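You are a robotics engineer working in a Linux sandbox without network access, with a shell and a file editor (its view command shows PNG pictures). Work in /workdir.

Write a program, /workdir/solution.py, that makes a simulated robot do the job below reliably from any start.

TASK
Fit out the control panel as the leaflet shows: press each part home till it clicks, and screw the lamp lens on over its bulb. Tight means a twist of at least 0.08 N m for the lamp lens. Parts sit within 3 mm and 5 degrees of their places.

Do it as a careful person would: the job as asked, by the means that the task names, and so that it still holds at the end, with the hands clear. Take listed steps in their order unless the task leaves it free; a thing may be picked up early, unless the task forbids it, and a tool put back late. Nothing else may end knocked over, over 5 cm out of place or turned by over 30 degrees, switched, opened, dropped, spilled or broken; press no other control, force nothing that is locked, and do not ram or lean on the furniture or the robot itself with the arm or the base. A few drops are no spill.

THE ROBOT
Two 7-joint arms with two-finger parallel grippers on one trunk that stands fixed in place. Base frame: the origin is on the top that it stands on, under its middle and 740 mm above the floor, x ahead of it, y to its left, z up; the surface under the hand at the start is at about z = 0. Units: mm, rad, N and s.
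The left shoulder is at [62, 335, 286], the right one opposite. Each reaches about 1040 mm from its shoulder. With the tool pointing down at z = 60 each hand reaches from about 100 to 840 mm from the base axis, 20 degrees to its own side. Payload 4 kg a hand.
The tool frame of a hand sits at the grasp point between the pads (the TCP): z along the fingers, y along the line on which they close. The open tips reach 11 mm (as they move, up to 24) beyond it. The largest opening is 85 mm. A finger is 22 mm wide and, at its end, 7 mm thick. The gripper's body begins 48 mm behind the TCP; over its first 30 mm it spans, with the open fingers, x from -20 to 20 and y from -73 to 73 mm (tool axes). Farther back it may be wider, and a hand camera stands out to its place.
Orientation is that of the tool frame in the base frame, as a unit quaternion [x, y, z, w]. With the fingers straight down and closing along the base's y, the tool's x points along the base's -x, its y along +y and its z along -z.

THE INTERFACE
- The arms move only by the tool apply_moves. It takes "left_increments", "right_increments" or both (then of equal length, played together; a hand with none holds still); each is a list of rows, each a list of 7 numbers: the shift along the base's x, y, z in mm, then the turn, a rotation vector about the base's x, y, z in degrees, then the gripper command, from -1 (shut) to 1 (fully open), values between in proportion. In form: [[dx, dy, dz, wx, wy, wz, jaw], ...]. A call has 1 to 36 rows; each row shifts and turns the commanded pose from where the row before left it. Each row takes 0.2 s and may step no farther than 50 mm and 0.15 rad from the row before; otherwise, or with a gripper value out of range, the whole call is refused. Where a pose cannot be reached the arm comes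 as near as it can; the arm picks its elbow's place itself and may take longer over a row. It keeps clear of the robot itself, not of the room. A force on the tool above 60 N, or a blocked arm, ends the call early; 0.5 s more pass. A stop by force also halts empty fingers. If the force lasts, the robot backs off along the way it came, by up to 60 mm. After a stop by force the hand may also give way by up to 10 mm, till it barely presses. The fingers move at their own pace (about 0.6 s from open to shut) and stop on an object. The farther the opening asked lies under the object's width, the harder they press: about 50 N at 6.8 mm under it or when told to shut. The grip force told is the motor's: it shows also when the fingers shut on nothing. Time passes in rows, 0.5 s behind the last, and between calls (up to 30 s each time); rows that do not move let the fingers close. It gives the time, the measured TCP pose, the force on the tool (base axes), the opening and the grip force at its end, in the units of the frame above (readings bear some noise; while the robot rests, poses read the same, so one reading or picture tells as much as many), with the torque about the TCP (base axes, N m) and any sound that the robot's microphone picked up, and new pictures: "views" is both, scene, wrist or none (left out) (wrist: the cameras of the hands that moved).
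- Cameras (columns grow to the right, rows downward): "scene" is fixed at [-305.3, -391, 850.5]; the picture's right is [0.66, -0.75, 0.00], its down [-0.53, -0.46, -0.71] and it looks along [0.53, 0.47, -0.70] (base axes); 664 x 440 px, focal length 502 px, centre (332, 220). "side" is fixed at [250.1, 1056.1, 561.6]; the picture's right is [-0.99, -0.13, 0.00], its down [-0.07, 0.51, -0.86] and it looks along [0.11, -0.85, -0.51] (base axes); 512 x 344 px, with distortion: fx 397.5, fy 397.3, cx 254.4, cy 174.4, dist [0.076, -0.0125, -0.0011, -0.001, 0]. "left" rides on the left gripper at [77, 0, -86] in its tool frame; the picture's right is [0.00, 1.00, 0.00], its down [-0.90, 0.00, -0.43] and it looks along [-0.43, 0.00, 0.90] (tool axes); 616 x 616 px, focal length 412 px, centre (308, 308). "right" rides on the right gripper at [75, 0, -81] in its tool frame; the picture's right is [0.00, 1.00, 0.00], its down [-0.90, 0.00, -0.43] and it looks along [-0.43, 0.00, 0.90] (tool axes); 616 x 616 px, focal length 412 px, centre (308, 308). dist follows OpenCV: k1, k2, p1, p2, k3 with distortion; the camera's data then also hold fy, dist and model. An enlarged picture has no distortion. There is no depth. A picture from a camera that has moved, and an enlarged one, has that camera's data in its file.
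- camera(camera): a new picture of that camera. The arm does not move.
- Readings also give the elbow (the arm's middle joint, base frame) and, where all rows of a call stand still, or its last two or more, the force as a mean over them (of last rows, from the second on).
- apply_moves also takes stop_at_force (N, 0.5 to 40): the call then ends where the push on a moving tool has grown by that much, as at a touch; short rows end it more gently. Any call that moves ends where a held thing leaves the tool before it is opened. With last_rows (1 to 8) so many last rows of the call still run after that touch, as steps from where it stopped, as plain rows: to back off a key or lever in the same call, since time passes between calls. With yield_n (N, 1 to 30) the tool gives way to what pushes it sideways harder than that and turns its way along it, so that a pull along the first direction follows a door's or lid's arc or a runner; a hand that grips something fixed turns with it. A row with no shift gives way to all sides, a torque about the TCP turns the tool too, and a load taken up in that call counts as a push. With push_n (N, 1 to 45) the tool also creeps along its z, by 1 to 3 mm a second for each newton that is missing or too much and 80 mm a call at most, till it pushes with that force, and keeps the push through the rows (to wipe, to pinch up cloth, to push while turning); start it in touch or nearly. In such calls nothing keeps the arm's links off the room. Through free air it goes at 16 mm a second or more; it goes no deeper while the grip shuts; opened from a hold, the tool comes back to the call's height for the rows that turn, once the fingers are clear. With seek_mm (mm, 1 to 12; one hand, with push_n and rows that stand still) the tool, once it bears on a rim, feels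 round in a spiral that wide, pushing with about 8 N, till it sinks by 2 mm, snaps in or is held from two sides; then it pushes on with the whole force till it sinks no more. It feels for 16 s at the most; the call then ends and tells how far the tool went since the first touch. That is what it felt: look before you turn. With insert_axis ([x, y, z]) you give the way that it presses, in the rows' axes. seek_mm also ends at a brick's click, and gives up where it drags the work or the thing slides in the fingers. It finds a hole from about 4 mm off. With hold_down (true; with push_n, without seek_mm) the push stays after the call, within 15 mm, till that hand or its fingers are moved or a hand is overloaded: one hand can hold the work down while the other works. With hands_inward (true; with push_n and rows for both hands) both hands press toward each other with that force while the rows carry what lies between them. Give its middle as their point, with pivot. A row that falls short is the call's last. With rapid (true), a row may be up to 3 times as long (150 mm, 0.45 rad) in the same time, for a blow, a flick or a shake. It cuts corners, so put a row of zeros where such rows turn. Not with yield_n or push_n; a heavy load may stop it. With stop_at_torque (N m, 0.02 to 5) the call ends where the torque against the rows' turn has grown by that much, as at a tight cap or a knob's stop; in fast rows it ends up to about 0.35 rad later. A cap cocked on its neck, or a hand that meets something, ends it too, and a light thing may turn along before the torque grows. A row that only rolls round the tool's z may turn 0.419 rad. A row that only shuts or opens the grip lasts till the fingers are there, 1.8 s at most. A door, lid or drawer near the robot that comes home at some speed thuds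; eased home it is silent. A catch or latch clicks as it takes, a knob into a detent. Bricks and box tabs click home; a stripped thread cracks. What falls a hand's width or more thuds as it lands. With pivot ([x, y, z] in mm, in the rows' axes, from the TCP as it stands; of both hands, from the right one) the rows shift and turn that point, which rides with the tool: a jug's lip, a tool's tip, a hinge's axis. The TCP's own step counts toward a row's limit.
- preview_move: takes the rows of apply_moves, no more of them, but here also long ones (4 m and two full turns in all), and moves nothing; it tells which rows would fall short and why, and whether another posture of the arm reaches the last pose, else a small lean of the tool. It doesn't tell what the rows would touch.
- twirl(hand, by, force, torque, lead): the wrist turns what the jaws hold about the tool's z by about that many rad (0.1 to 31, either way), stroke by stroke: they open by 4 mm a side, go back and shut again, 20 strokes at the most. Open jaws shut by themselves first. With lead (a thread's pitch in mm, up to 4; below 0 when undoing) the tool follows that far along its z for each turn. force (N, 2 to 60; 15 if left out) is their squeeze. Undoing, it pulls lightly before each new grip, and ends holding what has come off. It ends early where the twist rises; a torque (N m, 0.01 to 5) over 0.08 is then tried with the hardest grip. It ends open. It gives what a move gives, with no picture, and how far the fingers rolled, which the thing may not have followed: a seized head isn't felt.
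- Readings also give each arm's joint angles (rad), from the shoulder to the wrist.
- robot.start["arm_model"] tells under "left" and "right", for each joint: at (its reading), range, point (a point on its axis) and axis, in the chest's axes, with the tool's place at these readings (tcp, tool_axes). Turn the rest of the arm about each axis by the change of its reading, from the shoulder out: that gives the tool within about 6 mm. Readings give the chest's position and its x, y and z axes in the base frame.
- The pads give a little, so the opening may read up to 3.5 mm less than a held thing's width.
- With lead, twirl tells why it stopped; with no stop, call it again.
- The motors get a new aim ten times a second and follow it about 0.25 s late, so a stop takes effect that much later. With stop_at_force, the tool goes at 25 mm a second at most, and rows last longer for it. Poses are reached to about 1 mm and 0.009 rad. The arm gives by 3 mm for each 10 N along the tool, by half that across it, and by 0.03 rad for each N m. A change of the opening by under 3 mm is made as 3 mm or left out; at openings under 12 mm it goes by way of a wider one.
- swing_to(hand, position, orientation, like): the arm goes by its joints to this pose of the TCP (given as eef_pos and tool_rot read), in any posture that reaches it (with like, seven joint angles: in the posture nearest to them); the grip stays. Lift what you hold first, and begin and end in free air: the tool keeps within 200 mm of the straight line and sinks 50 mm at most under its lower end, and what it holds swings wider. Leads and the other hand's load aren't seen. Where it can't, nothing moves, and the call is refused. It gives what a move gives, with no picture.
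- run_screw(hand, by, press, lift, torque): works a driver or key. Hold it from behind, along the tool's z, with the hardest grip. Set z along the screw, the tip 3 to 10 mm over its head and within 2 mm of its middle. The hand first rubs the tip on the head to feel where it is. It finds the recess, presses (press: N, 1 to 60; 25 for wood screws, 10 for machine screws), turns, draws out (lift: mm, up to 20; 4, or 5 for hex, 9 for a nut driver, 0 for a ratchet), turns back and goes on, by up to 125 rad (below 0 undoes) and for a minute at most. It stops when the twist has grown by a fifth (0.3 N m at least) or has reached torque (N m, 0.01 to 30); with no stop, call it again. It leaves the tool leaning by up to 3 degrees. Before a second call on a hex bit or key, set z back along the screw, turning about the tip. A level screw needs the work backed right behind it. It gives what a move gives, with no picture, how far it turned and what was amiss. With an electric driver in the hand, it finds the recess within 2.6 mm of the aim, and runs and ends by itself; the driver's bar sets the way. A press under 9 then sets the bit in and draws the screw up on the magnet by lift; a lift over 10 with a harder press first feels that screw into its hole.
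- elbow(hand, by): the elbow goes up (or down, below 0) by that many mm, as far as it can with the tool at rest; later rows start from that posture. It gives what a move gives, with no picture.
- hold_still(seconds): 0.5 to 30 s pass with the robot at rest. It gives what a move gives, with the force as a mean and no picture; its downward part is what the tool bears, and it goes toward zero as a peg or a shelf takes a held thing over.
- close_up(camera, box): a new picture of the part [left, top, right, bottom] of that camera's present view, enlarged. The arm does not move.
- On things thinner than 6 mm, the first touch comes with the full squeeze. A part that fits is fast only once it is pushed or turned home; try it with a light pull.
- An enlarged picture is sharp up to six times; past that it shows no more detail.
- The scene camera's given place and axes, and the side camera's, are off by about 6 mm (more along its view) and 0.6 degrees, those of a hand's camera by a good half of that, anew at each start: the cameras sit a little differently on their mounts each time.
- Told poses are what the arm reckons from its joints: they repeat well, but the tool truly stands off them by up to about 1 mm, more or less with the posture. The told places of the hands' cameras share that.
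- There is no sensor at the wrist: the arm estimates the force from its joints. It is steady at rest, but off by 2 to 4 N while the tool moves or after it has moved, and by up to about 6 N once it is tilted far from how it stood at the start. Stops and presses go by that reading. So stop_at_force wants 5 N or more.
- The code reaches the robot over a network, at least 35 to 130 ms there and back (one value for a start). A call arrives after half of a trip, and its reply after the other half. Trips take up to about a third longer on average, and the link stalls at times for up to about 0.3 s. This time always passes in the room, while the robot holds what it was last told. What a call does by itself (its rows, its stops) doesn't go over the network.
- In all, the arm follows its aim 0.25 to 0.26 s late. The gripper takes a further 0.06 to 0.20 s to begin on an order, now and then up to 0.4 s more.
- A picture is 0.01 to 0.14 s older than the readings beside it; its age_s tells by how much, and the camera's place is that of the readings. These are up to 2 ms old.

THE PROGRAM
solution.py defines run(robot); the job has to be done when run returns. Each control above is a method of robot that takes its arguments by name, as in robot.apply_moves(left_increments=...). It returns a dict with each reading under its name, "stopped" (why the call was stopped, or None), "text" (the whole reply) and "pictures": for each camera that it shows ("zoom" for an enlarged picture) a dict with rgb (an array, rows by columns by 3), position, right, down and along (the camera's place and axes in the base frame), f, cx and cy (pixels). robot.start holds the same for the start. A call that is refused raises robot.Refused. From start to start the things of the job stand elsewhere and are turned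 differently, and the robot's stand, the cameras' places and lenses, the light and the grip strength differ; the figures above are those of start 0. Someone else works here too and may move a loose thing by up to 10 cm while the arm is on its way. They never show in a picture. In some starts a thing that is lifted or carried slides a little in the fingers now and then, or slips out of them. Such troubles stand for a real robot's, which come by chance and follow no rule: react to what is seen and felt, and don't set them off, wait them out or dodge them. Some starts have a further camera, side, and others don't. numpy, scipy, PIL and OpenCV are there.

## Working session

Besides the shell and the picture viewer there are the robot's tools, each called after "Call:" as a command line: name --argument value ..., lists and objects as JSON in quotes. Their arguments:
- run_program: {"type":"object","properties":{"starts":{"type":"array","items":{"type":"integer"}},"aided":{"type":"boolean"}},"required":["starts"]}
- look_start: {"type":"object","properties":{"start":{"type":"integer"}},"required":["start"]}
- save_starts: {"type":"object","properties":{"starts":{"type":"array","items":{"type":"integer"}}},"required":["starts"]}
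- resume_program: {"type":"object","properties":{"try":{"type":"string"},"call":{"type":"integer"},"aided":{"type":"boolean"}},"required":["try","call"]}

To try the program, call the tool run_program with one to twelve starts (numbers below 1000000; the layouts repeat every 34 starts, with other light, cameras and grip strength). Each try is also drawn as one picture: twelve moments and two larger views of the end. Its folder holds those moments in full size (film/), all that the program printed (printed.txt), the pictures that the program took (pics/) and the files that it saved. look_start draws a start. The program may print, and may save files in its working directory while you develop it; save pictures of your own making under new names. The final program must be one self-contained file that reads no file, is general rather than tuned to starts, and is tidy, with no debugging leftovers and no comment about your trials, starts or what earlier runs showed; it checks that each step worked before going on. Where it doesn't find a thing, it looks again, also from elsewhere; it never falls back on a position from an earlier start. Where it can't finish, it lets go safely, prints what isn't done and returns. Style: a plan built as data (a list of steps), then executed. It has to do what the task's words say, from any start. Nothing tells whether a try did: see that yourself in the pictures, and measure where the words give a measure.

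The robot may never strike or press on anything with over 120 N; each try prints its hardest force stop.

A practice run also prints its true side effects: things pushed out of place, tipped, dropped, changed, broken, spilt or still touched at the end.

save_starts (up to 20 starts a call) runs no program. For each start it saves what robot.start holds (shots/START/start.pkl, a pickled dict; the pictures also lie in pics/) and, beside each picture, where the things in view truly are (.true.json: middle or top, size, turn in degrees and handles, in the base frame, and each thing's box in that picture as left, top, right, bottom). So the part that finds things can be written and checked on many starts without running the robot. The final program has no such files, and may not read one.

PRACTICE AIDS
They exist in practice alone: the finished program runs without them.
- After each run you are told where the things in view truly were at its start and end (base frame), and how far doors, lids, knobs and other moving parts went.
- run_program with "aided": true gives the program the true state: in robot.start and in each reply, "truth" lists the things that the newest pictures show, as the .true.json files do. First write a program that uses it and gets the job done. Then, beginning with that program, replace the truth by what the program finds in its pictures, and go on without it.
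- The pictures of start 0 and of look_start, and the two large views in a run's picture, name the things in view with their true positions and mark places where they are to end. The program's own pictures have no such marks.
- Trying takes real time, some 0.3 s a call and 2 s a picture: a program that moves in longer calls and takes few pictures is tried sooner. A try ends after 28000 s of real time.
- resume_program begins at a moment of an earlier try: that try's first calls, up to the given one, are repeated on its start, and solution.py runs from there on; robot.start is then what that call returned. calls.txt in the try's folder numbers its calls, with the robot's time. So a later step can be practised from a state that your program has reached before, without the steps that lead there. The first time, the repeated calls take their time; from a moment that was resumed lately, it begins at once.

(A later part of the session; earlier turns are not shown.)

```bash
cd /workdir && cat mk.sh && wc -l src/* && cat tail.py
```

```text
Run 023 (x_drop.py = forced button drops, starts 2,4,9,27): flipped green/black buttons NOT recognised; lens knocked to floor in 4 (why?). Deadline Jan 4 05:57
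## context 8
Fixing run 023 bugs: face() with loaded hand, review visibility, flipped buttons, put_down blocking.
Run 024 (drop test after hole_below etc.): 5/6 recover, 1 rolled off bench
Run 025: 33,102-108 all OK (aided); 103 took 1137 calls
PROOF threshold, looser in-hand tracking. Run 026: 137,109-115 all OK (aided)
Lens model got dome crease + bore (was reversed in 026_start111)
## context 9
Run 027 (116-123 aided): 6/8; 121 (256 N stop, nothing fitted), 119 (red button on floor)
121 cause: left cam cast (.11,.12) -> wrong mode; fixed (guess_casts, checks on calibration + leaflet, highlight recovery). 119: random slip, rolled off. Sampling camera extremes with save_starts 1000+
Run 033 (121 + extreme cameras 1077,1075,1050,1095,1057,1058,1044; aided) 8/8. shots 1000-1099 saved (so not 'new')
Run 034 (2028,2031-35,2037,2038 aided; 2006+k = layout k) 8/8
#!/bin/bash
# mk.sh [extra files]: build solution.py
cd /workdir; python3 - "$@" <<'P'
import glob,sys
open('solution.py','w').write('\n\n'.join(open(f).read().strip('\n')+'\n' for f in sorted(glob.glob('src/*.py'))+sys.argv[1:]))
P
python3 -m py_compile solution.py; wc -l solution.py
   109 src/10_geometry.py
    97 src/20_shapes.py
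    82 src/30_arm.py
    54 src/35_colours.py
   207 src/40_models.py
   132 src/45_grips.py
   353 src/50_vision.py
   311 src/55_bench.py
   357 src/60_rig.py
   238 src/65_choices.py
   143 src/70_eyes.py
   369 src/80_work.py
    47 src/90_job.py
  2499 total


# ---- dev tail ----
import pickle, time, traceback, os, functools
np.set_printoptions(legacy="1.25", precision=2, suppress=True, linewidth=220)
LOGF = open('log.txt', 'w', buffering=1)
_print = print
def log(*a): _print(*a, file=LOGF)
NT = [0]
def print(*a):
    NT[0] += 1; log('!!!', *a)
    if a[0].startswith(('Not done', 'The panel')): _print(a[0][:400], '| troubles', NT[0] - 1, 'calls', NCALL[0])
_call = Rig.call
NCALL = [0]; TRUTH = {}; NV = [0]; WORK = []
NAME={'porcelain fuse':'fuse','link plug':'link plug','blue relay':'relay','brake timer':'timer','pilot bulb':'bulb','lamp lens':'lens','green button head':'green button','black button head':'black button','red button head':'red button'}
def call(self, control, **k):
    try: r = _call(self, control, **k)
    except Trouble as e:
        log('  REFUSED', control, k.get('hand'), np.array(k.get('like', 0)), str(e)[-80:]); raise
    NCALL[0] += 1
    if NCALL[0] > 1400: raise SystemExit('call cap')
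    if control != 'hold_still' or r.get('heard'):
        h = k.get('hand') or ('left' if 'left_increments' in k else 'right')
        rows = np.array(k.get(h + '_increments', np.zeros((0, 7))))
        extra = {a: b for a, b in k.items() if 'increments' not in a and a not in ('hand', 'like', 'position', 'orientation', 'insert_axis')}
        want = ''
        if len(rows): want = f'd{rows[:, :3].sum(0).round(1)} n{len(rows)} jaw{(rows[-1, 6] + 1) * 42.6:.0f}'
        log(f"  [{NCALL[0]} {r['clock']:.0f}s] {control[:5]} {h} {want} {extra or ''} -> {self.tool(h)[:3, 3].round(1)} F{self.force(h).round(0)} w{self.width(h):.1f}/{r[h + '_finger_force']:.0f} {(r['stopped'] or '')[:110].replace('the force on the tool changed by as much as was asked', 'TOUCH')} {[(a, r[a]) for a in r if a not in self.robot.start and a != 'truth' and 'allow a turn' not in a and 'mean force' not in a and 'stopped' not in a] or ''}")
    if any('out of reach' in a for a in r): log('   JOINTS', self.joints('left'), self.joints('right'))
    checkpoint(self)
    return r
def checkpoint(rig):
    if WORK: pickle.dump((state_of(WORK[0].bench), rig.jaw, rig.exits, rig.barred, {k: v for k, v in rig.reading.items() if k not in ('pictures', 'truth', 'text')}), open(f'ck/{NCALL[0]}.pkl', 'wb'))
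Rig.call = call
_look = Eyes.look
def look(self, hand, spot=None, radius=0.0):
    cu = self.rig.robot.close_up
    class Spy:
        def __getattr__(s, n): return getattr(rob, n)
        def close_up(s, **k): r = cu(**k); TRUTH['now'] = r.get('truth') or []; return r
    rob = self.rig.robot; self.rig.robot = Spy()
    try: v = _look(self, hand, spot, radius)
    finally: self.rig.robot = rob
    NCALL[0] += 1; NV[0] += 1; v.number = NV[0]; v.truth = TRUTH['now']
    c = v.sharp
    pickle.dump(dict(rgb=cv2.imencode('.png', c.rgb)[1], told=v.told, f=c.f, centre=c.centre, hand=hand, distance=v.f / v.scale, robot=self.rig.own_blocks(), tools={h: self.rig.tool(h) for h in HANDS}, state=state_of(self.bench), spot=spot, truth=v.truth, call=NCALL[0]), open(f'v{NV[0]:03d}.pkl', 'wb'))
    log(f'  view {NV[0]} {hand} {None if spot is None else spot.round()}')
    return v
Eyes.look = look
def truth_of(part):
    c = apply(part.pose, (part.model.low + part.model.high) / 2)
    o = [t for t in TRUTH.get('now', []) if NAME.get(t['name']) == part.kind]
    if not o: return ''
    t = min(o, key=lambda t: np.linalg.norm(c - t['centre']))
    return f"TRUTH off {(c - t['centre']).round(1)} tilt {angle_between(part.pose[:3, 2], Z):.0f}/{t['tilt']}"
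def state_of(b):
    return dict(panel=b.panel and b.panel.pose, mounts=b.mounts, casts=b.casts, furniture=[(f.kind, f.pose) for f in b.furniture], parts=[(p.kind, p.pose, p.seat, p.hand, p.grip) for p in b.parts], leads=b.leads)
def overlay(view, items):
    im = view.sharp.rgb.copy()
    for model, T in items:
        p, _ = outline(model, T, view); uv = view.sharp.project(apply(T, p))[0]
        for q in uv: cv2.circle(im, (int(q[0] * 8), int(q[1] * 8)), 7, (255, 0, 255), -1, cv2.LINE_AA, 3)
    return im
LAST = {}
_trust = Bench.trust
def trust(model, T, share, views):
    t = _trust(model, T, share, views); LAST.update(trust=t, share=share, T=T, views=views, model=model); LAST.setdefault('all', []).append((t, share, model, T)); return t
Bench.trust = staticmethod(trust)
def wrap(name, cls=None):
    cls = cls or Work; f = getattr(cls, name)
    @functools.wraps(f)
    def g(self, part, *a, **k):
        old = part.pose; LAST.pop('trust', None); r = 'RAISED'
        if name in ('pick_up', 'pass_over', 'put_down', 'tamp', 'drag', 'make_room'): log(f' > {name} {part.kind} {part.middle.round()} {part.hand}')
        try: r = f(self, part, *a, **k); return r
        finally:
            if name in ('inspect', 'inspect_held', 'sits') and 'trust' in LAST:
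                vs = LAST['views']; T = LAST['T']
                log(f"  {name} {part.kind} v{[v.number for v in vs]} trust {LAST['trust']:.2f} share {LAST['share']:.2f} moved {(apply(T, part.model.middle) - apply(old, part.model.middle)).round(1)} turned {turn_between(old, tidied(part.kind, T, old)):.1f} {truth_of(part)} {'' if r is None else r if isinstance(r, str) else round(r, 1)}")
                for v in vs: cv2.imwrite(f'o{v.number:03d}.jpg', overlay(v, [(part.model, T)])[..., ::-1])
            if name == 'grasp': log(f"  grasp {part.kind} {a[0]} w{a[1]['width']:.0f} merit {a[1]['merit']:.2f} fits {a[1]['fits']} slant {slant_of(self.rig.tool(a[0])):.0f} {r}")
            if name == 'aim' and not isinstance(r, str): log(f"  aim {part.kind} shift {(r[:3, 3] - a[0][:3, 3]).round(1)} tool {(r @ part.grip['pose'])[:3, 3].round(1)} slant {slant_of(part.grip['pose']):.0f}")
    setattr(cls, name, g)
for _n in ('inspect', 'inspect_held', 'sits', 'pick_up', 'pass_over', 'put_down', 'tamp', 'grasp', 'aim', 'drag', 'make_room'): wrap(_n)
_fp = Bench.find_parts
def find_parts(self, views):
    old = list(self.parts); LAST['all'] = []; t0 = time.process_time(); r = _fp(self, views)
    tr = lambda p: max([e[0] for e in LAST['all'] if e[2] is p.model and np.linalg.norm(e[3][:3, 3] - p.pose[:3, 3]) < 0.1] or [0])
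    log(f'  find_parts v{views[0].number}-{views[-1].number} {time.process_time() - t0:.0f}s', '; '.join(f'{p.kind} {p.middle.round()} {tr(p):.2f}' for p in self.parts if p not in old), 'MISSING', [k for k in SEATS if self.missing(k)], 'FAINT', [(p.kind, *p.middle.round()) for p in r if self.missing(p.kind)][:8])
    return r
_cf = Eyes.confirm
def confirm(self, finds):
    old = list(self.bench.parts); LAST['all'] = []; _cf(self, finds)
    if LAST['all']: log('  confirm', [(round(e[0], 2), round(e[1], 2)) for e in LAST['all']], [(p.kind, *p.middle.round()) for p in self.bench.parts if p not in old])
Eyes.confirm = confirm
Bench.find_parts = find_parts
_lose = Bench.lose
def lose(self, part): log('  LOSE', part.kind, part.middle.round()); _lose(self, part)
Bench.lose = lose
_carry = carry_out
def carry_out(work, step):
    log(f'===== {step.name} cpu {time.process_time():.0f} call {NCALL[0]}')
    try: return _carry(work, step)
    except Exception: log(traceback.format_exc()); raise
os.makedirs('ck', exist_ok=True)
RESUME = None
_init = Work.__init__
def init(w, robot):
    if RESUME:
        src, call = RESUME; now = robot.start; robot.start = pickle.load(open(f'/workdir/runs/{src}/start.pkl', 'rb'))
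    pickle.dump(dict(robot.start), open('start.pkl', 'wb'))
    _init(w, robot); b = w.bench; WORK.append(w)
    if RESUME:
        c = call
        while not os.path.exists(f'/workdir/runs/{src}/ck/{c}.pkl'): c -= 1
        st, w.rig.jaw, w.rig.exits, w.rig.barred, *_ = pickle.load(open(f'/workdir/runs/{src}/ck/{c}.pkl', 'rb')); w.rig.reading = now; NCALL[0] = call
        b.panel = Thing('panel', b.panel_model, st['panel']); b.mounts = st['mounts']; b.casts = st['casts']; b.leads = st['leads']
        b.furniture = [Thing(k, Model(so, 500), t) for (k, t), so in zip(st['furniture'], (leaflet_solids(), holder_solids(140), holder_solids(124)))]
        for k, T, seat, hand, grip in st['parts']:
            p = Thing(k, b.models[k], T); p.seat, p.hand, p.grip = seat, hand, grip; b.parts.append(p)
            if hand: w.rig.loads[hand] = p
Work.__init__ = init
_plan = plan
def plan():
    steps = _plan()
    if RESUME:
        b = WORK[0].bench; done = {(p.kind, p.seat) for p in b.parts}
        steps = [s for s in steps[1:] if s.arguments[:2] not in done]
    return steps
```

```bash
cd /workdir && cat src/60_rig.py
```

```text
HANDS = ("left", "right")
OTHER = {"left": "right", "right": "left"}
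SIDE = {"left": 1, "right": -1}
ARM_MARGIN = 18.0
TRAVEL_MARGIN = 22.0
ARM_GAP = 45.0
PARKING = ((330, 560, 340), (130, 720, 380), (420, 380, 420), (-120, 640, 420), (-280, 480, 420))
LOW_AIR = block((350, 0, 0), (1600, 2800, 90))


class Trouble(Exception):
    """A step did not go as planned; the cost is how much of the patience for that step it uses up."""

    cost = 1


class Missing(Trouble):
    """A thing is nowhere to be seen."""

    cost = 6


class Cramped(Trouble):
    """The fingers have no room to take a part."""


class Impasse(Trouble):
    """No clear way was found for an arm."""

    cost = 0.5


class Shortfall(Trouble):
    """An arm stopped short of its aim without touching anything."""


class Refusal(Trouble):
    """The robot would not make a call."""


def between(start, end, step=40.0, twist=0.13):
    """Evenly spaced poses along a straight move, without its start."""
    way = end[:3, 3] - start[:3, 3]
    spin = Rotation.from_matrix(end[:3, :3] @ start[:3, :3].T).as_rotvec()
    count = max(1, math.ceil(max(np.linalg.norm(way) / step, np.linalg.norm(spin) / twist)))
    return [pose(Rotation.from_rotvec(spin * k / count).as_matrix() @ start[:3, :3], start[:3, 3] + way * k / count)
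            for k in range(1, count + 1)]


def alike(A, B, mm, degrees):
    return np.linalg.norm(A[:3, 3] - B[:3, 3]) < mm and turn_between(A, B) < degrees


class Rig:
    """The robot's readings, and moves that keep clear of the room and of the other arm."""

    def __init__(self, robot, room):
        self.robot, self.room, self.reading = robot, room, robot.start
        chest = pose(np.array(robot.start["chest axes"]).T, robot.start["chest position"])
        self.arms = {hand: Arm(robot.start["arm_model"][hand], chest) for hand in HANDS}
        self.columns = np.array([rod(arm.shoulder * [1, 1, 0], arm.shoulder * [1, 1, 0.7], 56) for arm in self.arms.values()]
                                + [block(arm.shoulder - 15 * Z, (116, 124, 150), 56) for arm in self.arms.values()])
        self.jaw = {hand: OPEN for hand in HANDS}
        self.trails = {hand: collections.deque(maxlen=16) for hand in HANDS}
        self.loads, self.exits, self.barred, self.clicks = {}, {}, [], 0

    def call(self, control, **arguments):
        try:
            self.reading = getattr(self.robot, control)(**arguments)
        except self.robot.Refused as refusal:
            raise Refusal(f"{control} was refused: {refusal}") from None
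        self.clicks += any(sound in str(self.reading.get("heard")) for sound in ("snap", "click"))
        for hand, part in self.loads.items():
            part.pose = self.tool(hand) @ inverse(part.grip["pose"])
        return self.reading

    def holds(self, hand):
        """Whether the fingers still stand on the part that they took."""
        return hand in self.loads and self.width(hand) > max(0.6 * self.loads[hand].grip["width"], self.loads[hand].grip["width"] - 9)

    def check_loads(self):
        for hand, part in self.loads.items():
            if not self.holds(hand):
                raise Trouble(f"the {part.kind} has left the {hand} hand")

    def tool(self, hand):
        return pose(Rotation.from_quat(self.reading[hand + "_tool_rot"]).as_matrix(), self.reading[hand + "_eef_pos"])

    def joints(self, hand):
        return np.array(self.reading[hand + "_joint angles"])

    def width(self, hand):
        return float(self.reading[hand + "_grip_width"])

    def force(self, hand):
        return np.array(self.reading[hand + "_force"])

    def links(self, hand, q):
        """Upper arm, forearm and wrist as blocks, and the tool poses, for a batch of postures."""
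        points, _, tool = self.arms[hand].forward(q)
        shoulder, elbow, wrist, flange = (points[:, k] for k in (1, 3, 5, 6))
        upper = shoulder + 0.35 * (elbow - shoulder)
        return np.stack([rod(upper, elbow, 58), rod(elbow, wrist, 50), rod(wrist, flange + 30 * unit(wrist - flange), 47)], 1), tool

    def hand_blocks(self, hand):
        load = [placed(inverse(part.grip["pose"]), part.model.blocks) for holder, part in self.loads.items() if holder == hand]
        return np.vstack([gripper_blocks(np.clip(self.width(hand), 0, OPEN))] + load)

    def body(self, hand, q):
        links, tool = self.links(hand, q)
        return np.concatenate([links, placed(tool, self.hand_blocks(hand))], 1)

    def own_blocks(self):
        """The whole robot as it stands, without what it holds."""
        return np.vstack([TRUNK, self.columns] + [self.links(hand, self.joints(hand))[0][0] for hand in HANDS]
                         + [placed(self.tool(hand), gripper_blocks(np.clip(self.width(hand), 0, OPEN))) for hand in HANDS])

    def fixed(self, hand=None):
        """What stands in a hand's way; without a hand, everything but the arms."""
        blocks = [self.room(), TRUNK, self.columns]
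        if hand:
            blocks.append(self.body(OTHER[hand], self.joints(OTHER[hand]))[0])
        return np.vstack(blocks)

    def link_room(self, hand, q, fixed):
        links, tool = self.links(hand, q)
        folded = pair_gaps(links[:, 0], rod(tool[:, :3, 3], tool[:, :3, 3] - 130 * tool[:, :3, 2], 65))
        return np.minimum(clearance(links, fixed, ARM_MARGIN + 1), folded)

    def follow(self, hand, q, chain, fixed, slack=0.09):
        """The postures in which straight moves through the chain can be made from its first pose."""
        arm, first, poses = self.arms[hand], q, [chain[0]]
        for end in chain[1:]:
            poses += between(poses[-1], end, 25.0, 0.2)
        for k, target in enumerate(poses):
            if not len(q):
                break
            q, good = arm.settle(q, target, 2 if k else 0)
            good &= (arm.slack(q) > slack) & (self.link_room(hand, q, fixed) > ARM_MARGIN)
            q, first = q[good], first[good]
        return first

    def effort(self, hand, q, start=None):
        """The cost of swinging to these postures, with tight joints and a low elbow charged."""
        arm = self.arms[hand]
        change = np.abs(q - (self.joints(hand) if start is None else start))
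        elbow = arm.forward(q)[0][:, 3]
        return (change.max(1) + 0.15 * change.sum(1) + 5 * np.maximum(0.35 - arm.slack(q), 0)
                + 0.15 * (np.abs(q[:, 2]) + np.abs(q[:, 4]))
                + np.maximum(480 - elbow[:, 2], 0) / 100 + np.maximum(-40 - elbow[:, 0], 0) / 100)

    def posture_for(self, hand, chain, fixed, start=None):
        """The cheapest posture for a chain of straight moves with its cost, or None."""
        if any(hand == other and alike(target, tool, 15, 12) for other, tool in self.barred for target in chain):
            return None
        q = self.follow(hand, self.arms[hand].postures(chain[0], 0.12), chain, fixed)
        if not len(q):
            return None
        cost = self.effort(hand, q, start)
        return cost.min(), q[cost.argmin()]

    def path_clear(self, hand, path, fixed):
        """Whether a path keeps its margin; near ends that lie closer than that, a little less."""
        body = self.body(hand, path)
        room = np.minimum(clearance(body, np.vstack([fixed, LOW_AIR]), TRAVEL_MARGIN + 1), self.link_room(hand, path, fixed[:0]) + 5)
        run = np.r_[0, np.cumsum(np.linalg.norm(np.diff(body[..., :3], axis=0), axis=2).max(1))]
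        need = np.minimum(room[0] - 1.5 + 0.08 * run, room[-1] - 1.5 + 0.08 * (run[-1] - run))
        return bool((room >= np.minimum(need, TRAVEL_MARGIN)).all()) and room[-1] > 0

    @staticmethod
    def swing_path(start, end):
        return np.linspace(start, end, 2 + int(np.abs(end - start).max() / 0.04))

    def toll(self, hand, start, end, fixed):
        """What a swing costs beyond its length: a part should be carried low, and nothing may be in the way."""
        path = self.swing_path(start, end)
        if not self.path_clear(hand, path, fixed):
            return np.inf
        return (hand in self.loads) * max(self.arms[hand].forward(path)[2][:, 2, 3].max() - 280, 0) / 60

    def route(self, hand, goal, fixed):
        """Postures that lead to the goal by clear swings, chosen from random ones and the arm's trail; or None."""
        arm, start = self.arms[hand], self.joints(hand)
        if self.toll(hand, start, goal, fixed) == 0:
            return [goal]
        share = np.r_[np.zeros(4), np.ones(4), RANDOM.uniform(0, 1, 200)][:, None]
        stops = start + share * (goal - start)
        stops[8:] += RANDOM.normal(0, 0.45, (200, 7))
        tools = arm.forward(stops)[2]
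        places = tools[:, :3, 3]
        places[8::2] = places[0] + share[8::2] * (places[4] - places[0]) + RANDOM.normal(0, 50, (100, 3))
        places[8:, 2] = np.maximum(places[8:, 2], np.tile([170, 250], 100))
        places[:8] += np.tile([[0, 0, 70], [0, 0, 150], [70, 0, 100], [-70, 0, 100]], (2, 1))
        stops, good = arm.settle(stops, tools, 8)
        stops = stops[good & (arm.slack(stops) > 0.12)]
        if len(stops):
            stops = stops[clearance(self.body(hand, stops), fixed, 40) > TRAVEL_MARGIN + 5][:80]
        nodes = np.vstack([start, goal, stops, *self.trails[hand]])
        cost, checked, best = np.abs(nodes[:, None] - nodes).max(2) + 0.3, set(), None
        for _ in range(300):
            length, before = dijkstra(cost, indices=0, return_predecessors=True)
            if not np.isfinite(length[1]) or best and best[0] < length[1] + 0.5:
                break
            chain = [1]
            while chain[0]:
                chain.insert(0, before[chain[0]])
            for a, b in zip(chain, chain[1:]):
                if (a, b) not in checked:
                    checked.add((a, b))
                    cost[a, b] += self.toll(hand, nodes[a], nodes[b], fixed)
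                if np.isinf(cost[a, b]):
                    break
            else:
                total = cost[chain[:-1], chain[1:]].sum()
                best = (total, chain) if not best or total < best[0] else best
        return best and list(nodes[best[1][1:]])

    def swing(self, hand, goal):
        """Swing by the joints, in pieces that stay near a straight line."""
        start = self.joints(hand)
        tools = self.arms[hand].forward(self.swing_path(start, goal))[2]
        places = tools[:, :3, 3]
        stray = np.linalg.norm(places - np.linspace(places[0], places[-1], len(places)), axis=1).max()
        if stray < 150 and places[:, 2].min() > min(places[0, 2], places[-1, 2]) - 30:
            try:
                self.call("swing_to", hand=hand, position=places[-1].tolist(), like=goal.tolist(),
                          orientation=Rotation.from_matrix(tools[-1, :3, :3]).as_quat().tolist())
                return self.arrived(hand, tools[-1])
            except Refusal:
                if np.abs(goal - start).max() < 0.5:
                    return self.glide(hand, tools[-1])
        self.swing(hand, (start + goal) / 2)
        return self.swing(hand, goal)

    def arrived(self, hand, target):
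        self.check_loads()
        if self.reading["stopped"] or not alike(self.tool(hand), target, 6, 3):
            self.barred.append((hand, target))
            trouble = Trouble if self.reading["stopped"] else Shortfall
            raise trouble(f"the {hand} hand didn't get to {np.round(target[:3, 3])}: {self.reading['stopped'] or 'out of reach'}")

    def straight_posture(self, hand, goal, fixed):
        """The posture in which a straight move to the goal would end: a batch of one, or of none if the way is bad."""
        arm, path = self.arms[hand], [self.joints(hand)]
        for target in between(self.tool(hand), goal, 20.0, 0.1):
            q, good = arm.settle(path[-1], target, 2)
            if not good[0] or arm.slack(q[0]) < min(0.12, arm.slack(path[0])) or np.abs(q[0] - path[-1]).max() > 0.22:
                return q[:0]
            path.append(q[0])
        return q[:int(self.path_clear(hand, np.array(path), fixed))]

    def travel(self, hand, chain, gap, shunned=()):
        """Go to the chain's first pose, if there is a way and a posture with this gap from the other arm and from
        the blocks that are shunned."""
        fixed, other = self.fixed(hand), np.vstack([self.body(OTHER[hand], self.joints(OTHER[hand]))[0], *shunned])
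        poses = np.array(chain[:1] + between(chain[0], chain[-1], 20.0))
        wide = np.vstack([fixed, grown(other, max(gap - ARM_MARGIN, 0))])
        best = self.posture_for(hand, chain, wide)
        if not best or clearance(placed(poses, self.hand_blocks(hand)), other, 2 * ARM_GAP).min() < gap:
            return False
        self.trails[hand].append(self.joints(hand))
        end = self.straight_posture(hand, chain[0], fixed)
        if (len(self.follow(hand, end, chain, wide))
                and self.effort(hand, end, end[0])[0] < self.effort(hand, best[1][None], best[1])[0] + 0.6):
            self.glide(hand, chain[0])
            return True
        if not (stops := self.route(hand, best[1], fixed)):
            self.trails[hand].pop()
            return False
        self.trails[hand].extend(stops[:-1])
        for stop in stops:
            self.swing(hand, stop)
        return True

    def visit(self, hand, chain, meeting=False):
        """Go to the chain's first pose in a posture that allows straight moves through the rest. The other
        hand makes way, unless the two are to meet."""
        for attempt, gap in enumerate([-np.inf] if meeting else [ARM_GAP, ARM_GAP, ARM_GAP / 2]):
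            try:
                if attempt:
                    self.park(OTHER[hand], chain, attempt - 1)
                if self.travel(hand, chain, gap):
                    return
            except Shortfall:
                self.barred.pop()
        self.barred.append((hand, chain[-1]))
        raise Impasse(f"the {hand} hand finds no way to {np.round(chain[0][:3, 3])}")

    def park(self, hand, chain=(), attempt=0):
        """Put a hand aside, away from the other one and from where that one has to go."""
        fixed, busy, options = self.fixed(), [self.body(OTHER[hand], self.joints(OTHER[hand]))[0]], []
        if need := len(chain) and self.posture_for(OTHER[hand], chain, fixed):
            busy += [self.body(OTHER[hand], need[1])[0], *placed(np.array(chain), self.hand_blocks(OTHER[hand]))]
        for (rank, (x, y, z)), yaw in itertools.product(enumerate(PARKING), range(0, 360, 90)):
            target = pose(turn(Z, yaw) @ DOWN, (x, SIDE[hand] * y, z))
            if len(q := self.follow(hand, self.arms[hand].postures(target, 0.12), [target], fixed)):
                room = clearance(self.body(hand, q), np.vstack(busy), 150)
                cost = self.effort(hand, q) + rank * (0.5 - 0.7 * attempt) - room / 25 + np.maximum(ARM_GAP + 10 - room, 0) / 5
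                options.append((cost.min(), target, np.clip(room[cost.argmin()] - 8, ARM_MARGIN, ARM_GAP + 10)))
        return any(self.travel(hand, [target], gap, busy) for _, target, gap in sorted(options, key=lambda option: option[0])[:5])

    def rows(self, hand, poses):
        rows, last = [], self.tool(hand)
        for target in poses:
            spin = Rotation.from_matrix(target[:3, :3] @ last[:3, :3].T).as_rotvec(degrees=True)
            jaw = np.clip(self.jaw[hand] / 42.6 - 1, -1, 1) if self.jaw[hand] < OPEN else 1.0
            rows.append([*map(float, target[:3, 3] - last[:3, 3]), *map(float, spin), float(jaw)])
            last = target
        return rows

    def play(self, hand, poses, **options):
        self.call("apply_moves", **{hand + "_increments": self.rows(hand, poses)}, **options)
        self.check_loads()

    def glide(self, hand, target):
        for _ in range(2):
            self.play(hand, between(self.tool(hand), target)[:36])
            if self.reading["stopped"] or alike(self.tool(hand), target, 3, 2):
                break
        self.arrived(hand, target)

    def feel(self, hand, target, force, step=5.0):
        """Move slowly till the hand is there or touches something; gives the distance that is left."""
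        self.play(hand, between(self.tool(hand), target, step)[-36:], stop_at_force=force)
        return np.linalg.norm(self.tool(hand)[:3, 3] - target[:3, 3])

    def press(self, hand, force, way=(0, 0, 0), **options):
        """Push straight down with this force for a moment, at rest or along a way."""
        poses = [shift(*np.multiply(way, share)) @ self.tool(hand) for share in np.linspace(0, 1, 8 + int(np.linalg.norm(way) / 3))]
        self.play(hand, poses, push_n=force, insert_axis=[0, 0, -1], **options)

    def mind_exit(self, hand, outer, inner):
        """Note the straight way out, from an inner pose to an outer one, of a tight place that the hand enters."""
        way = unit(outer[:3, 3] - inner[:3, 3])
        self.exits[hand] = way, way @ outer[:3, 3]

    def withdraw(self, hand):
        """Leave a tight place by its way out; slowly at first, in case something is caught."""
        if hand in self.exits:
            (way, level), tool = self.exits[hand], self.tool(hand)
            length = level - way @ tool[:3, 3]
            if length > 20 and self.feel(hand, shift(*way * 15) @ tool, 25) > 3 and self.reading["stopped"]:
                raise Trouble(f"the {hand} hand is caught")
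            self.glide(hand, shift(*way * length) @ tool)
            del self.exits[hand]

    def set_jaw(self, hand, opening):
        opening = float(np.clip(opening, 0, OPEN))
        if abs(opening - self.jaw[hand]) > 0.5:
            self.jaw[hand] = opening
            self.play(hand, [self.tool(hand)])
        return self.width(hand)

    def twirl(self, hand, by, **options):
        reading = self.call("twirl", hand=hand, by=by, force=15, **options)
        self.jaw[hand] = self.width(hand)
        return reading
```

```bash
cd /workdir && cat src/80_work.py src/90_job.py
```

```text
PUSHES = (20, 32, 45)
PLAIN_HEADS = ("green button", "black button")
LENS_PITCH, LENS_TURNS, LENS_TORQUE = 1.5, 3, 0.14


class Work:
    """Picks parts up, passes them from hand to hand and fits them."""

    def __init__(self, robot):
        self.bench = Bench()
        self.rig = Rig(robot, self.bench.room)
        self.eyes = Eyes(self.rig, self.bench)

    def survey(self):
        if not self.bench.furniture:
            self.eyes.survey()
            self.eyes.search(SEATS)

    def choices(self, part, seat=None, without=()):
        return Choices(self.rig, self.bench, part, seat, without)

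    def note_grip(self, part):
        part.grip["pose"] = inverse(part.pose) @ self.rig.tool(part.hand)

    def grasp(self, part, hand, grip, outer):
        """Come in from the outer pose to a grip on the part, and close the fingers on it."""
        rig, tool = self.rig, part.pose @ grip["pose"]
        rig.mind_exit(hand, outer, tool)
        if rig.feel(hand, tool, 9) > 3:
            rig.barred.append((hand, tool))
            part.margin = min(part.margin + 1, 4)
            raise Trouble(f"the {hand} hand met something on its way to the {part.kind}")
        if not (5 if grip["rough"] else grip["width"] - 4.5) < rig.set_jaw(hand, 0) < grip["width"] + 2.5:
            rig.barred.append((hand, tool))
            if not part.hand:
                self.bench.lose(part)
            raise Trouble(f"the {hand} hand closed to {rig.width(hand):.0f} mm, not on the {part.kind} as planned")
        rig.loads.pop(part.hand, None)
        part.hand, part.grip, rig.loads[hand] = hand, grip.copy(), part
        part.grip["pose"] = grip["pose"] @ nudge(step_of(inverse(tool) @ rig.tool(hand)) * [1, 0, 1, 0, 1, 0])
        if grip["rough"]:
            part.grip["width"] = rig.width(hand)

    def release(self, part):
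        hand, part.hand = part.hand, None
        del self.rig.loads[hand]
        self.rig.set_jaw(hand, part.grip["width"] + 10)
        return hand

    def inspect(self, part, views):
        """Measure a part that lies about; where the views leave doubt, look from other sides too."""
        bench = self.bench
        while True:
            bench.prepare(views[-3:], [part])
            T, share = pinpoint(part.model, part.pose, views[-3:])
            trust = bench.trust(part.model, T, share, views[-3:])
            part.certain = trust + share > PROOF
            if trust > 0.9 and share > 0.7 or trust < 0.35 or len(views) > 2 or not (view := self.eyes.study(part, views)):
                break
            views.append(view)
        if trust < 0.5 or share < 0.53:
            bench.refute(part)
            raise Trouble(f"the {part.kind} isn't where it was")
        if part.kind in PLAIN_HEADS:
            T = hole_below(part.model, T, views[-3:])
        if part.model.upright and T[2, 2] > 0.985:
            T = centred(part.model, HERE[None, :3, :3], apply(T, part.model.middle))[0]
        part.pose = tidied(part.kind, bench.settled(part, T, views[-1].eye))

    def inspect_held(self, part, views):
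        """Measure where a part sits between the fingers."""
        axes, model = self.rig.tool(part.hand)[:3, :3], part.model
        for view in views:
            view.open_light = False
        self.bench.prepare(views, [part])
        firm, *loose = (spread_of((mm, 0.7, mm), (1.5, degrees, 1.5)) for mm, degrees in ((1.5, 2.5), (5, 1.5), (4, 8), (8, 16)))
        T, share = track(model, part.pose, views, axes, firm)
        if part.kind == "timer":
            T, share = flipped(model, T, views)
        if share < 0.75:
            slid = [track(model, T, views, axes, firm)] + [track(model, part.pose, views, axes, spread) for spread in loose]
            T, share = max([(T, share + 0.08)] + slid, key=lambda found: found[1])
        if self.bench.trust(model, T, share, views) < 0.45:
            raise Trouble(f"the {part.kind} can't be made out in the hand")
        if part.kind in PLAIN_HEADS:
            T = hole_below(model, T, views)
        part.pose = tidied(part.kind, T, part.pose)
        self.note_grip(part)

    def pick_up(self, part, seat=None):
        """Look at a part from close by and take it."""
        rig, views, hand = self.rig, [], None
        for _ in range(5):
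            choices = self.choices(part, seat)
            choice = choices.pick(hand)
            if choice:
                looked, (hand, grip, _) = hand, choice
                chain = pick_chain(part.pose @ grip["pose"])
                if hand == looked and alike(chain[0], rig.tool(hand), 40, 25):
                    rig.visit(hand, chain)
                    rig.set_jaw(hand, grip["width"] + 2 * widest_spare(grip, part.pose, choices.obstacles))
                    self.grasp(part, hand, grip, chain[0])
                    return rig.withdraw(hand)
                rig.set_jaw(hand, max(PEEP, grip["width"] + 16))
                rig.visit(hand, chain)
                view = self.eyes.look(hand, part.middle, part.model.radius + 30)
            elif len(views) > 1 or not (view := self.eyes.study(part, views)):
                break
            views.append(view)
            self.inspect(part, views)
        raise Cramped(f"the fingers find no room at the {part.kind}")

    def pass_over(self, part, seat):
        """The other hand takes the part by its top; gives whether there was a way."""
        rig, giver, taker, like = self.rig, part.hand, OTHER[part.hand], None
        for _ in range(4):
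            choices = self.choices(part, seat)
            if not (taking := choices.takeover(taker, part.grip, like)):
                break
            grip, width = taking[1], part.grip["width"]
            if like is not None and turn_between(grip["pose"], like) < 25:
                outer = backed(part.pose @ grip["pose"], STAND_OFF)
                rig.set_jaw(taker, grip["width"] + 9)
                rig.glide(taker, outer)
                self.grasp(part, taker, grip, outer)
                del rig.exits[taker]
                rig.mind_exit(giver, backed(rig.tool(giver), 70), rig.tool(giver))
                rig.set_jaw(giver, width + 9)
                rig.withdraw(giver)
                return True
            if (meeting := choices.meeting(giver, grip)) is None:
                break
            rig.visit(giver, [meeting, backed(meeting, 70)])
            rig.set_jaw(taker, max(PEEP, grip["width"] + 30))
            rig.visit(taker, [backed(part.pose @ grip["pose"], STAND_OFF + 15), part.pose @ grip["pose"]], meeting=True)
            self.inspect_held(part, [self.eyes.look(hand, part.middle, part.model.radius + 15) for hand in (giver, taker)])
            like = inverse(part.pose) @ rig.tool(taker)
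        return False

    def put_down(self, part):
        """Lay the part on a free spot of the bench."""
        rig, hand = self.rig, part.hand
        tool = self.choices(part, self.bench.vacancy(part.kind)).resting()
        if tool is None:
            raise Trouble(f"there is no room to lay the {part.kind} down")
        chain = pick_chain(tool)
        rig.visit(hand, chain)
        rig.mind_exit(hand, *chain)
        rig.feel(hand, backed(tool, 10), 8)
        if rig.feel(hand, raised(tool, -1.5), 6, 2) > 9:
            rig.barred.append((hand, tool))
            raise Trouble(f"something lies where the {part.kind} was to go")
        part.shifts, part.margin = part.shifts + 1, MARGIN
        rig.withdraw(self.release(part))

    def aim(self, part, home):
        """Measure the part in the hand and its seat in one view; gives the part's pose when it is home."""
        bench = self.bench
        view = self.eyes.look(part.hand, (part.middle + home[:3, 3]) / 2, 62)
        self.inspect_held(part, [view])
        bench.prepare([view])
        panel, _ = fit(bench.panel_model, bench.panel.pose, [view], (2.5, 1.5, 1, 0.6), spread_of(1.0, 0.2), home)
        return tidied(part.kind, panel @ inverse(bench.panel.pose) @ home, part.pose)

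    def offer(self, part, home):
        """Carry the part to its seat and lower it till it bears; gives its measured pose at home."""
        rig, hand, lead = self.rig, part.hand, LEAD_IN[part.kind]
        chain = seat_chain(part.kind, home @ part.grip["pose"])
        rig.visit(hand, chain)
        rig.mind_exit(hand, *chain)
        rig.glide(hand, raised(chain[1], lead + 12))
        home = self.aim(part, home)
        tool = home @ part.grip["pose"]
        if not alike(tool, chain[1], 5, 5):
            raise Trouble(f"the {part.kind} has shifted in the fingers")
        rig.glide(hand, raised(tool, lead + 4))
        rig.feel(hand, raised(tool, -3), 10, 2)
        if part.tries > 1 and -1.5 < part.pose[2, 3] - home[2, 3] - lead < 3.5:
            rig.press(hand, 15, seek_mm=3)
        return home

    def push(self, hand, clicks, rim=np.inf):
        """Push down ever harder, unless the hand stays above a rim; gives whether there has been a click since that count."""
        rig = self.rig
        for force in PUSHES:
            if rig.clicks == clicks and (force == PUSHES[0] or rig.tool(hand)[2, 3] < rim):
                rig.press(hand, force)
        rig.press(hand, 6)
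        return rig.clicks > clicks

    def touch(self, hand, chain):
        """Set shut fingertips on something from above."""
        rig = self.rig
        rig.visit(hand, chain)
        rig.set_jaw(hand, 0)
        rig.mind_exit(hand, *chain[:2])
        rig.feel(hand, raised(chain[1], 16), 10)
        rig.feel(hand, raised(chain[1], -4), 6, 2)

    def tamp(self, part, clicks):
        """Press on the top of a part with shut fingertips till it clicks."""
        rig, touch = self.rig, self.choices(part).touching(apply(part.pose, Z * part.model.high[2]), 0 * Z)
        if touch:
            hand, tool = touch
            self.touch(hand, [raised(tool, 70), tool])
            if not self.push(hand, clicks):
                rig.play(hand, between(rig.tool(hand), raised(rig.tool(hand), -16), 2))
            rig.withdraw(hand)

    def drag(self, part, hand, tool, way):
        """Draw a part along with fingertips that press lightly on its top."""
        self.touch(hand, [raised(tool, 70), tool, shift(*way) @ tool])
        self.rig.press(hand, 8, way)
        part.pose = shift(*0.8 * way) @ part.pose
        self.rig.withdraw(hand)

    def sits(self, part, hand):
        """Look whether the part is in its seat; gives by how much it stands proud."""
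        bench, home = self.bench, part.pose
        self.rig.set_jaw(hand, max(PEEP, self.rig.width(hand)))
        view = self.eyes.look(hand, part.middle, 62)
        bench.prepare([view])
        panel, _ = fit(bench.panel_model, bench.panel.pose, [view], (2.5, 1.5, 1, 0.6), spread_of(1.0, 0.2), home)
        home = panel @ inverse(bench.panel.pose) @ home
        bench.prepare([view], [part])
        T, share = track(part.model, home, [view], home[:3, :3], spread_of((0.4, 0.4, 3), 1))
        miss = step_of(inverse(home) @ tidied(part.kind, T, home))
        if bench.trust(part.model, T, share, [view]) < 0.4 or np.linalg.norm(miss[:2]) > 3 or np.linalg.norm(miss[3:]) > 0.09:
            raise Trouble(f"the {part.kind} doesn't sit in its seat")
        return miss[2]

    def press_home(self, part, home, number):
        """Press a part into its seat till it clicks: in the grip first, then with the fingertips."""
        rig, hand, lead, clicks = self.rig, part.hand, LEAD_IN[part.kind], self.rig.clicks
        home = self.offer(part, home)
        clicked = self.push(hand, clicks, (home @ part.grip["pose"])[2, 3] + lead - 1)
        if not clicked:
            home = self.aim(part, home)
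            if not alike(part.pose, raised(home, lead / 2 - 2), lead / 2 + 0.5, 5):
                raise Trouble(f"the {part.kind} won't go into its seat")
        self.release(part)
        part.pose, part.seat = home, number if clicked else None
        rig.withdraw(hand)
        if not clicked:
            self.tamp(part, clicks)
            if rig.clicks == clicks:
                raise Trouble(f"the {part.kind} won't click home")
            part.seat = number

    def screw_home(self, part, home, number):
        """Set the lens on its thread and turn it down till it is tight."""
        home = self.offer(part, home)
        if 7 < part.pose[2, 3] - home[2, 3] < 12:
            self.rig.press(part.hand, 8)
        if part.pose[2, 3] - home[2, 3] > 8.7:
            raise Trouble("the lens won't go over the bulb")
        rig, hand, tool = self.rig, part.hand, self.rig.tool(part.hand)
        upright = pose(frame(-Z, tool[:3, 1]), np.r_[home[:2, 3], tool[2, 3]])
        if alike(tool, upright, 2, 3):
            del rig.loads[hand]
            part.hand = None
        else:
            self.release(part)
            rig.glide(hand, upright)
        part.pose, rolled = home, 0.0
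        while rolled < 2.2 * LENS_TURNS * math.tau:
            twirl = rig.twirl(hand, 12, torque=LENS_TORQUE, lead=LENS_PITCH)
            rolled += max(twirl["fingers rolled"], 1)
            if twirl["stopped"]:
                break
        tight = "twist" in (twirl["stopped"] or "") and rolled > 0.75 * LENS_TURNS * math.tau
        if not tight:
            rig.twirl(hand, -min(rolled, LENS_TURNS * math.tau) - 3, lead=-LENS_PITCH)
        rig.set_jaw(hand, part.grip["width"] + 12)
        rig.withdraw(hand)
        if not tight or self.sits(part, hand) > 0.8 * LENS_TURNS * LENS_PITCH:
            raise Trouble("the lens didn't come tight on its thread")
        part.seat = number

    def make_room(self, part, seat):
        """Lay aside a loose neighbour that leaves the fingers no room at a part, or else drag the part away."""
        for other in self.bench.loose():
            near = other is not part and np.linalg.norm(other.middle - part.middle) < 110
            if near and self.choices(part, seat, [other]).pick() and self.choices(other).pick():
                self.pick_up(other)
                return self.put_down(other)
        if dragging := self.choices(part, seat).dragging():
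            return self.drag(part, *dragging)
        if not part.certain:
            self.bench.refute(part)
        raise Cramped(f"no room can be made at the {part.kind}")

    def free(self, part, seat=None):
        """Pick a part up, making room at it where there is none."""
        for _ in range(2):
            try:
                return self.pick_up(part, seat)
            except Cramped:
                part.margin = max(part.margin - 0.7, -0.7)
                self.make_room(part, seat)
        return self.pick_up(part, seat)

    def next_part(self, kind):
        """The loose part of a kind that is best fitted next."""
        bench = self.bench
        if not self.rig.loads and (bench.leads or not bench.loose(kind)):
            self.eyes.search([kind] if bench.missing(kind) else SEATS)
        if not bench.loose(kind):
            bench.refuted.clear()
            raise Missing(f"no {kind} is to be seen")
        return min(bench.loose(kind), key=lambda part: (not part.hand, part.tries, not bench.in_panel(part)))

    def fit_part(self, kind, number, fasten):
        """Bring a part of this kind to one of its seats and fasten it there."""
        bench = self.bench
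        if any((part.kind, part.seat) == (kind, number) for part in bench.parts):
            return None
        for part in list(self.rig.loads.values()):
            if part.kind != kind or part.tries % 3 == 0:
                self.put_down(part)
        part, seat = self.next_part(kind), bench.seat(kind, number)
        for other in bench.loose():
            if other is not part and not part.hand and bench.in_panel(other) and other.tries < 3:
                other.tries += 1
                self.free(other)
                self.put_down(other)
                other.tries = 0
        part.tries += 1
        for _ in range(6):
            if not part.hand:
                self.free(part, seat)
            if part.grip["fits"] and (home := self.choices(part, seat).seating(part.hand, part.grip)) is not None:
                return fasten(self, part, home, number)
            if part.grip["rough"] or not self.pass_over(part, seat):
                self.put_down(part)
        raise Trouble(f"no grip brings the {kind} to its seat")

    def recover(self):
        """After a mishap: let things come to rest, see what the hands still hold, and get them into free air."""
        rig = self.rig
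        rig.call("hold_still", seconds=2)
        for hand in HANDS:
            if hand in rig.loads and not rig.holds(hand):
                self.bench.lose(rig.loads.pop(hand))
            if hand not in rig.loads and 3 < rig.width(hand) > rig.jaw[hand] + 2:
                rig.set_jaw(hand, rig.width(hand) + 8)
        for hand in HANDS:
            try:
                rig.withdraw(hand)
            except Trouble:
                if hand in rig.loads:
                    self.release(rig.loads[hand])
                rig.withdraw(hand)

    def retire(self):
        """Lay down whatever is still held, if need be right where it is, and take both hands away."""
        rig = self.rig
        for hand, part in list(rig.loads.items()):
            try:
                self.put_down(part)
            except Trouble:
                if not rig.holds(hand):
                    raise
                tool = rig.tool(hand)
                rig.mind_exit(hand, tool, raised(tool, -1))
                rig.feel(hand, raised(tool, -tool[2, 3]), 8, 2 + tool[2, 3] / 36)
                rig.withdraw(self.release(part))
        for hand in HANDS:
            rig.park(hand)
PATIENCE, ROUNDS = 12, 2
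Step = collections.namedtuple("Step", "name action arguments needs")


def plan():
    """The job as a list of steps, in the leaflet's order; each names the steps that it can't do without."""
    steps = [Step("survey the bench", Work.survey, (), ())]
    for kind, seats in SEATS.items():
        for number in range(len(seats)):
            name = f"{kind} {number + 1} of {len(seats)}" if len(seats) > 1 else f"the {kind}"
            if kind == "lens":
                steps.append(Step(f"screw on {name}", Work.fit_part, (kind, number, Work.screw_home), (steps[0].name, "press in the bulb")))
            else:
                steps.append(Step(f"press in {name}", Work.fit_part, (kind, number, Work.press_home), (steps[0].name,)))
    return steps + [Step("take the hands clear", Work.retire, (), ())]


def carry_out(work, step):
    """Try a step till it works; gives None then, and otherwise the last reason why it didn't."""
    reason, patience = None, PATIENCE
    work.rig.barred.clear()
    while patience > 0:
        try:
            if reason:
                work.recover()
            step.action(work, *step.arguments)
            return None
        except Trouble as trouble:
            reason, patience = str(trouble), patience - trouble.cost
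            print(f"{step.name}: {reason}")
    with contextlib.suppress(Trouble):
        work.recover()
    return reason


def run(robot):
    """Work through the plan; if anything stays undone, go through it again. Steps that are done do nothing."""
    work, undone = Work(robot), {}
    for _ in range(ROUNDS):
        undone = {}
        for step in plan():
            lacking = [name for name in step.needs if name in undone]
            if reason := f"it needs the step '{lacking[0]}'" if lacking else carry_out(work, step):
                undone[step.name] = reason
        if not undone:
            break
    print("Not done: " + "; ".join(f"{name} ({reason})" for name, reason in undone.items()) if undone else "The panel is fitted out.")
```

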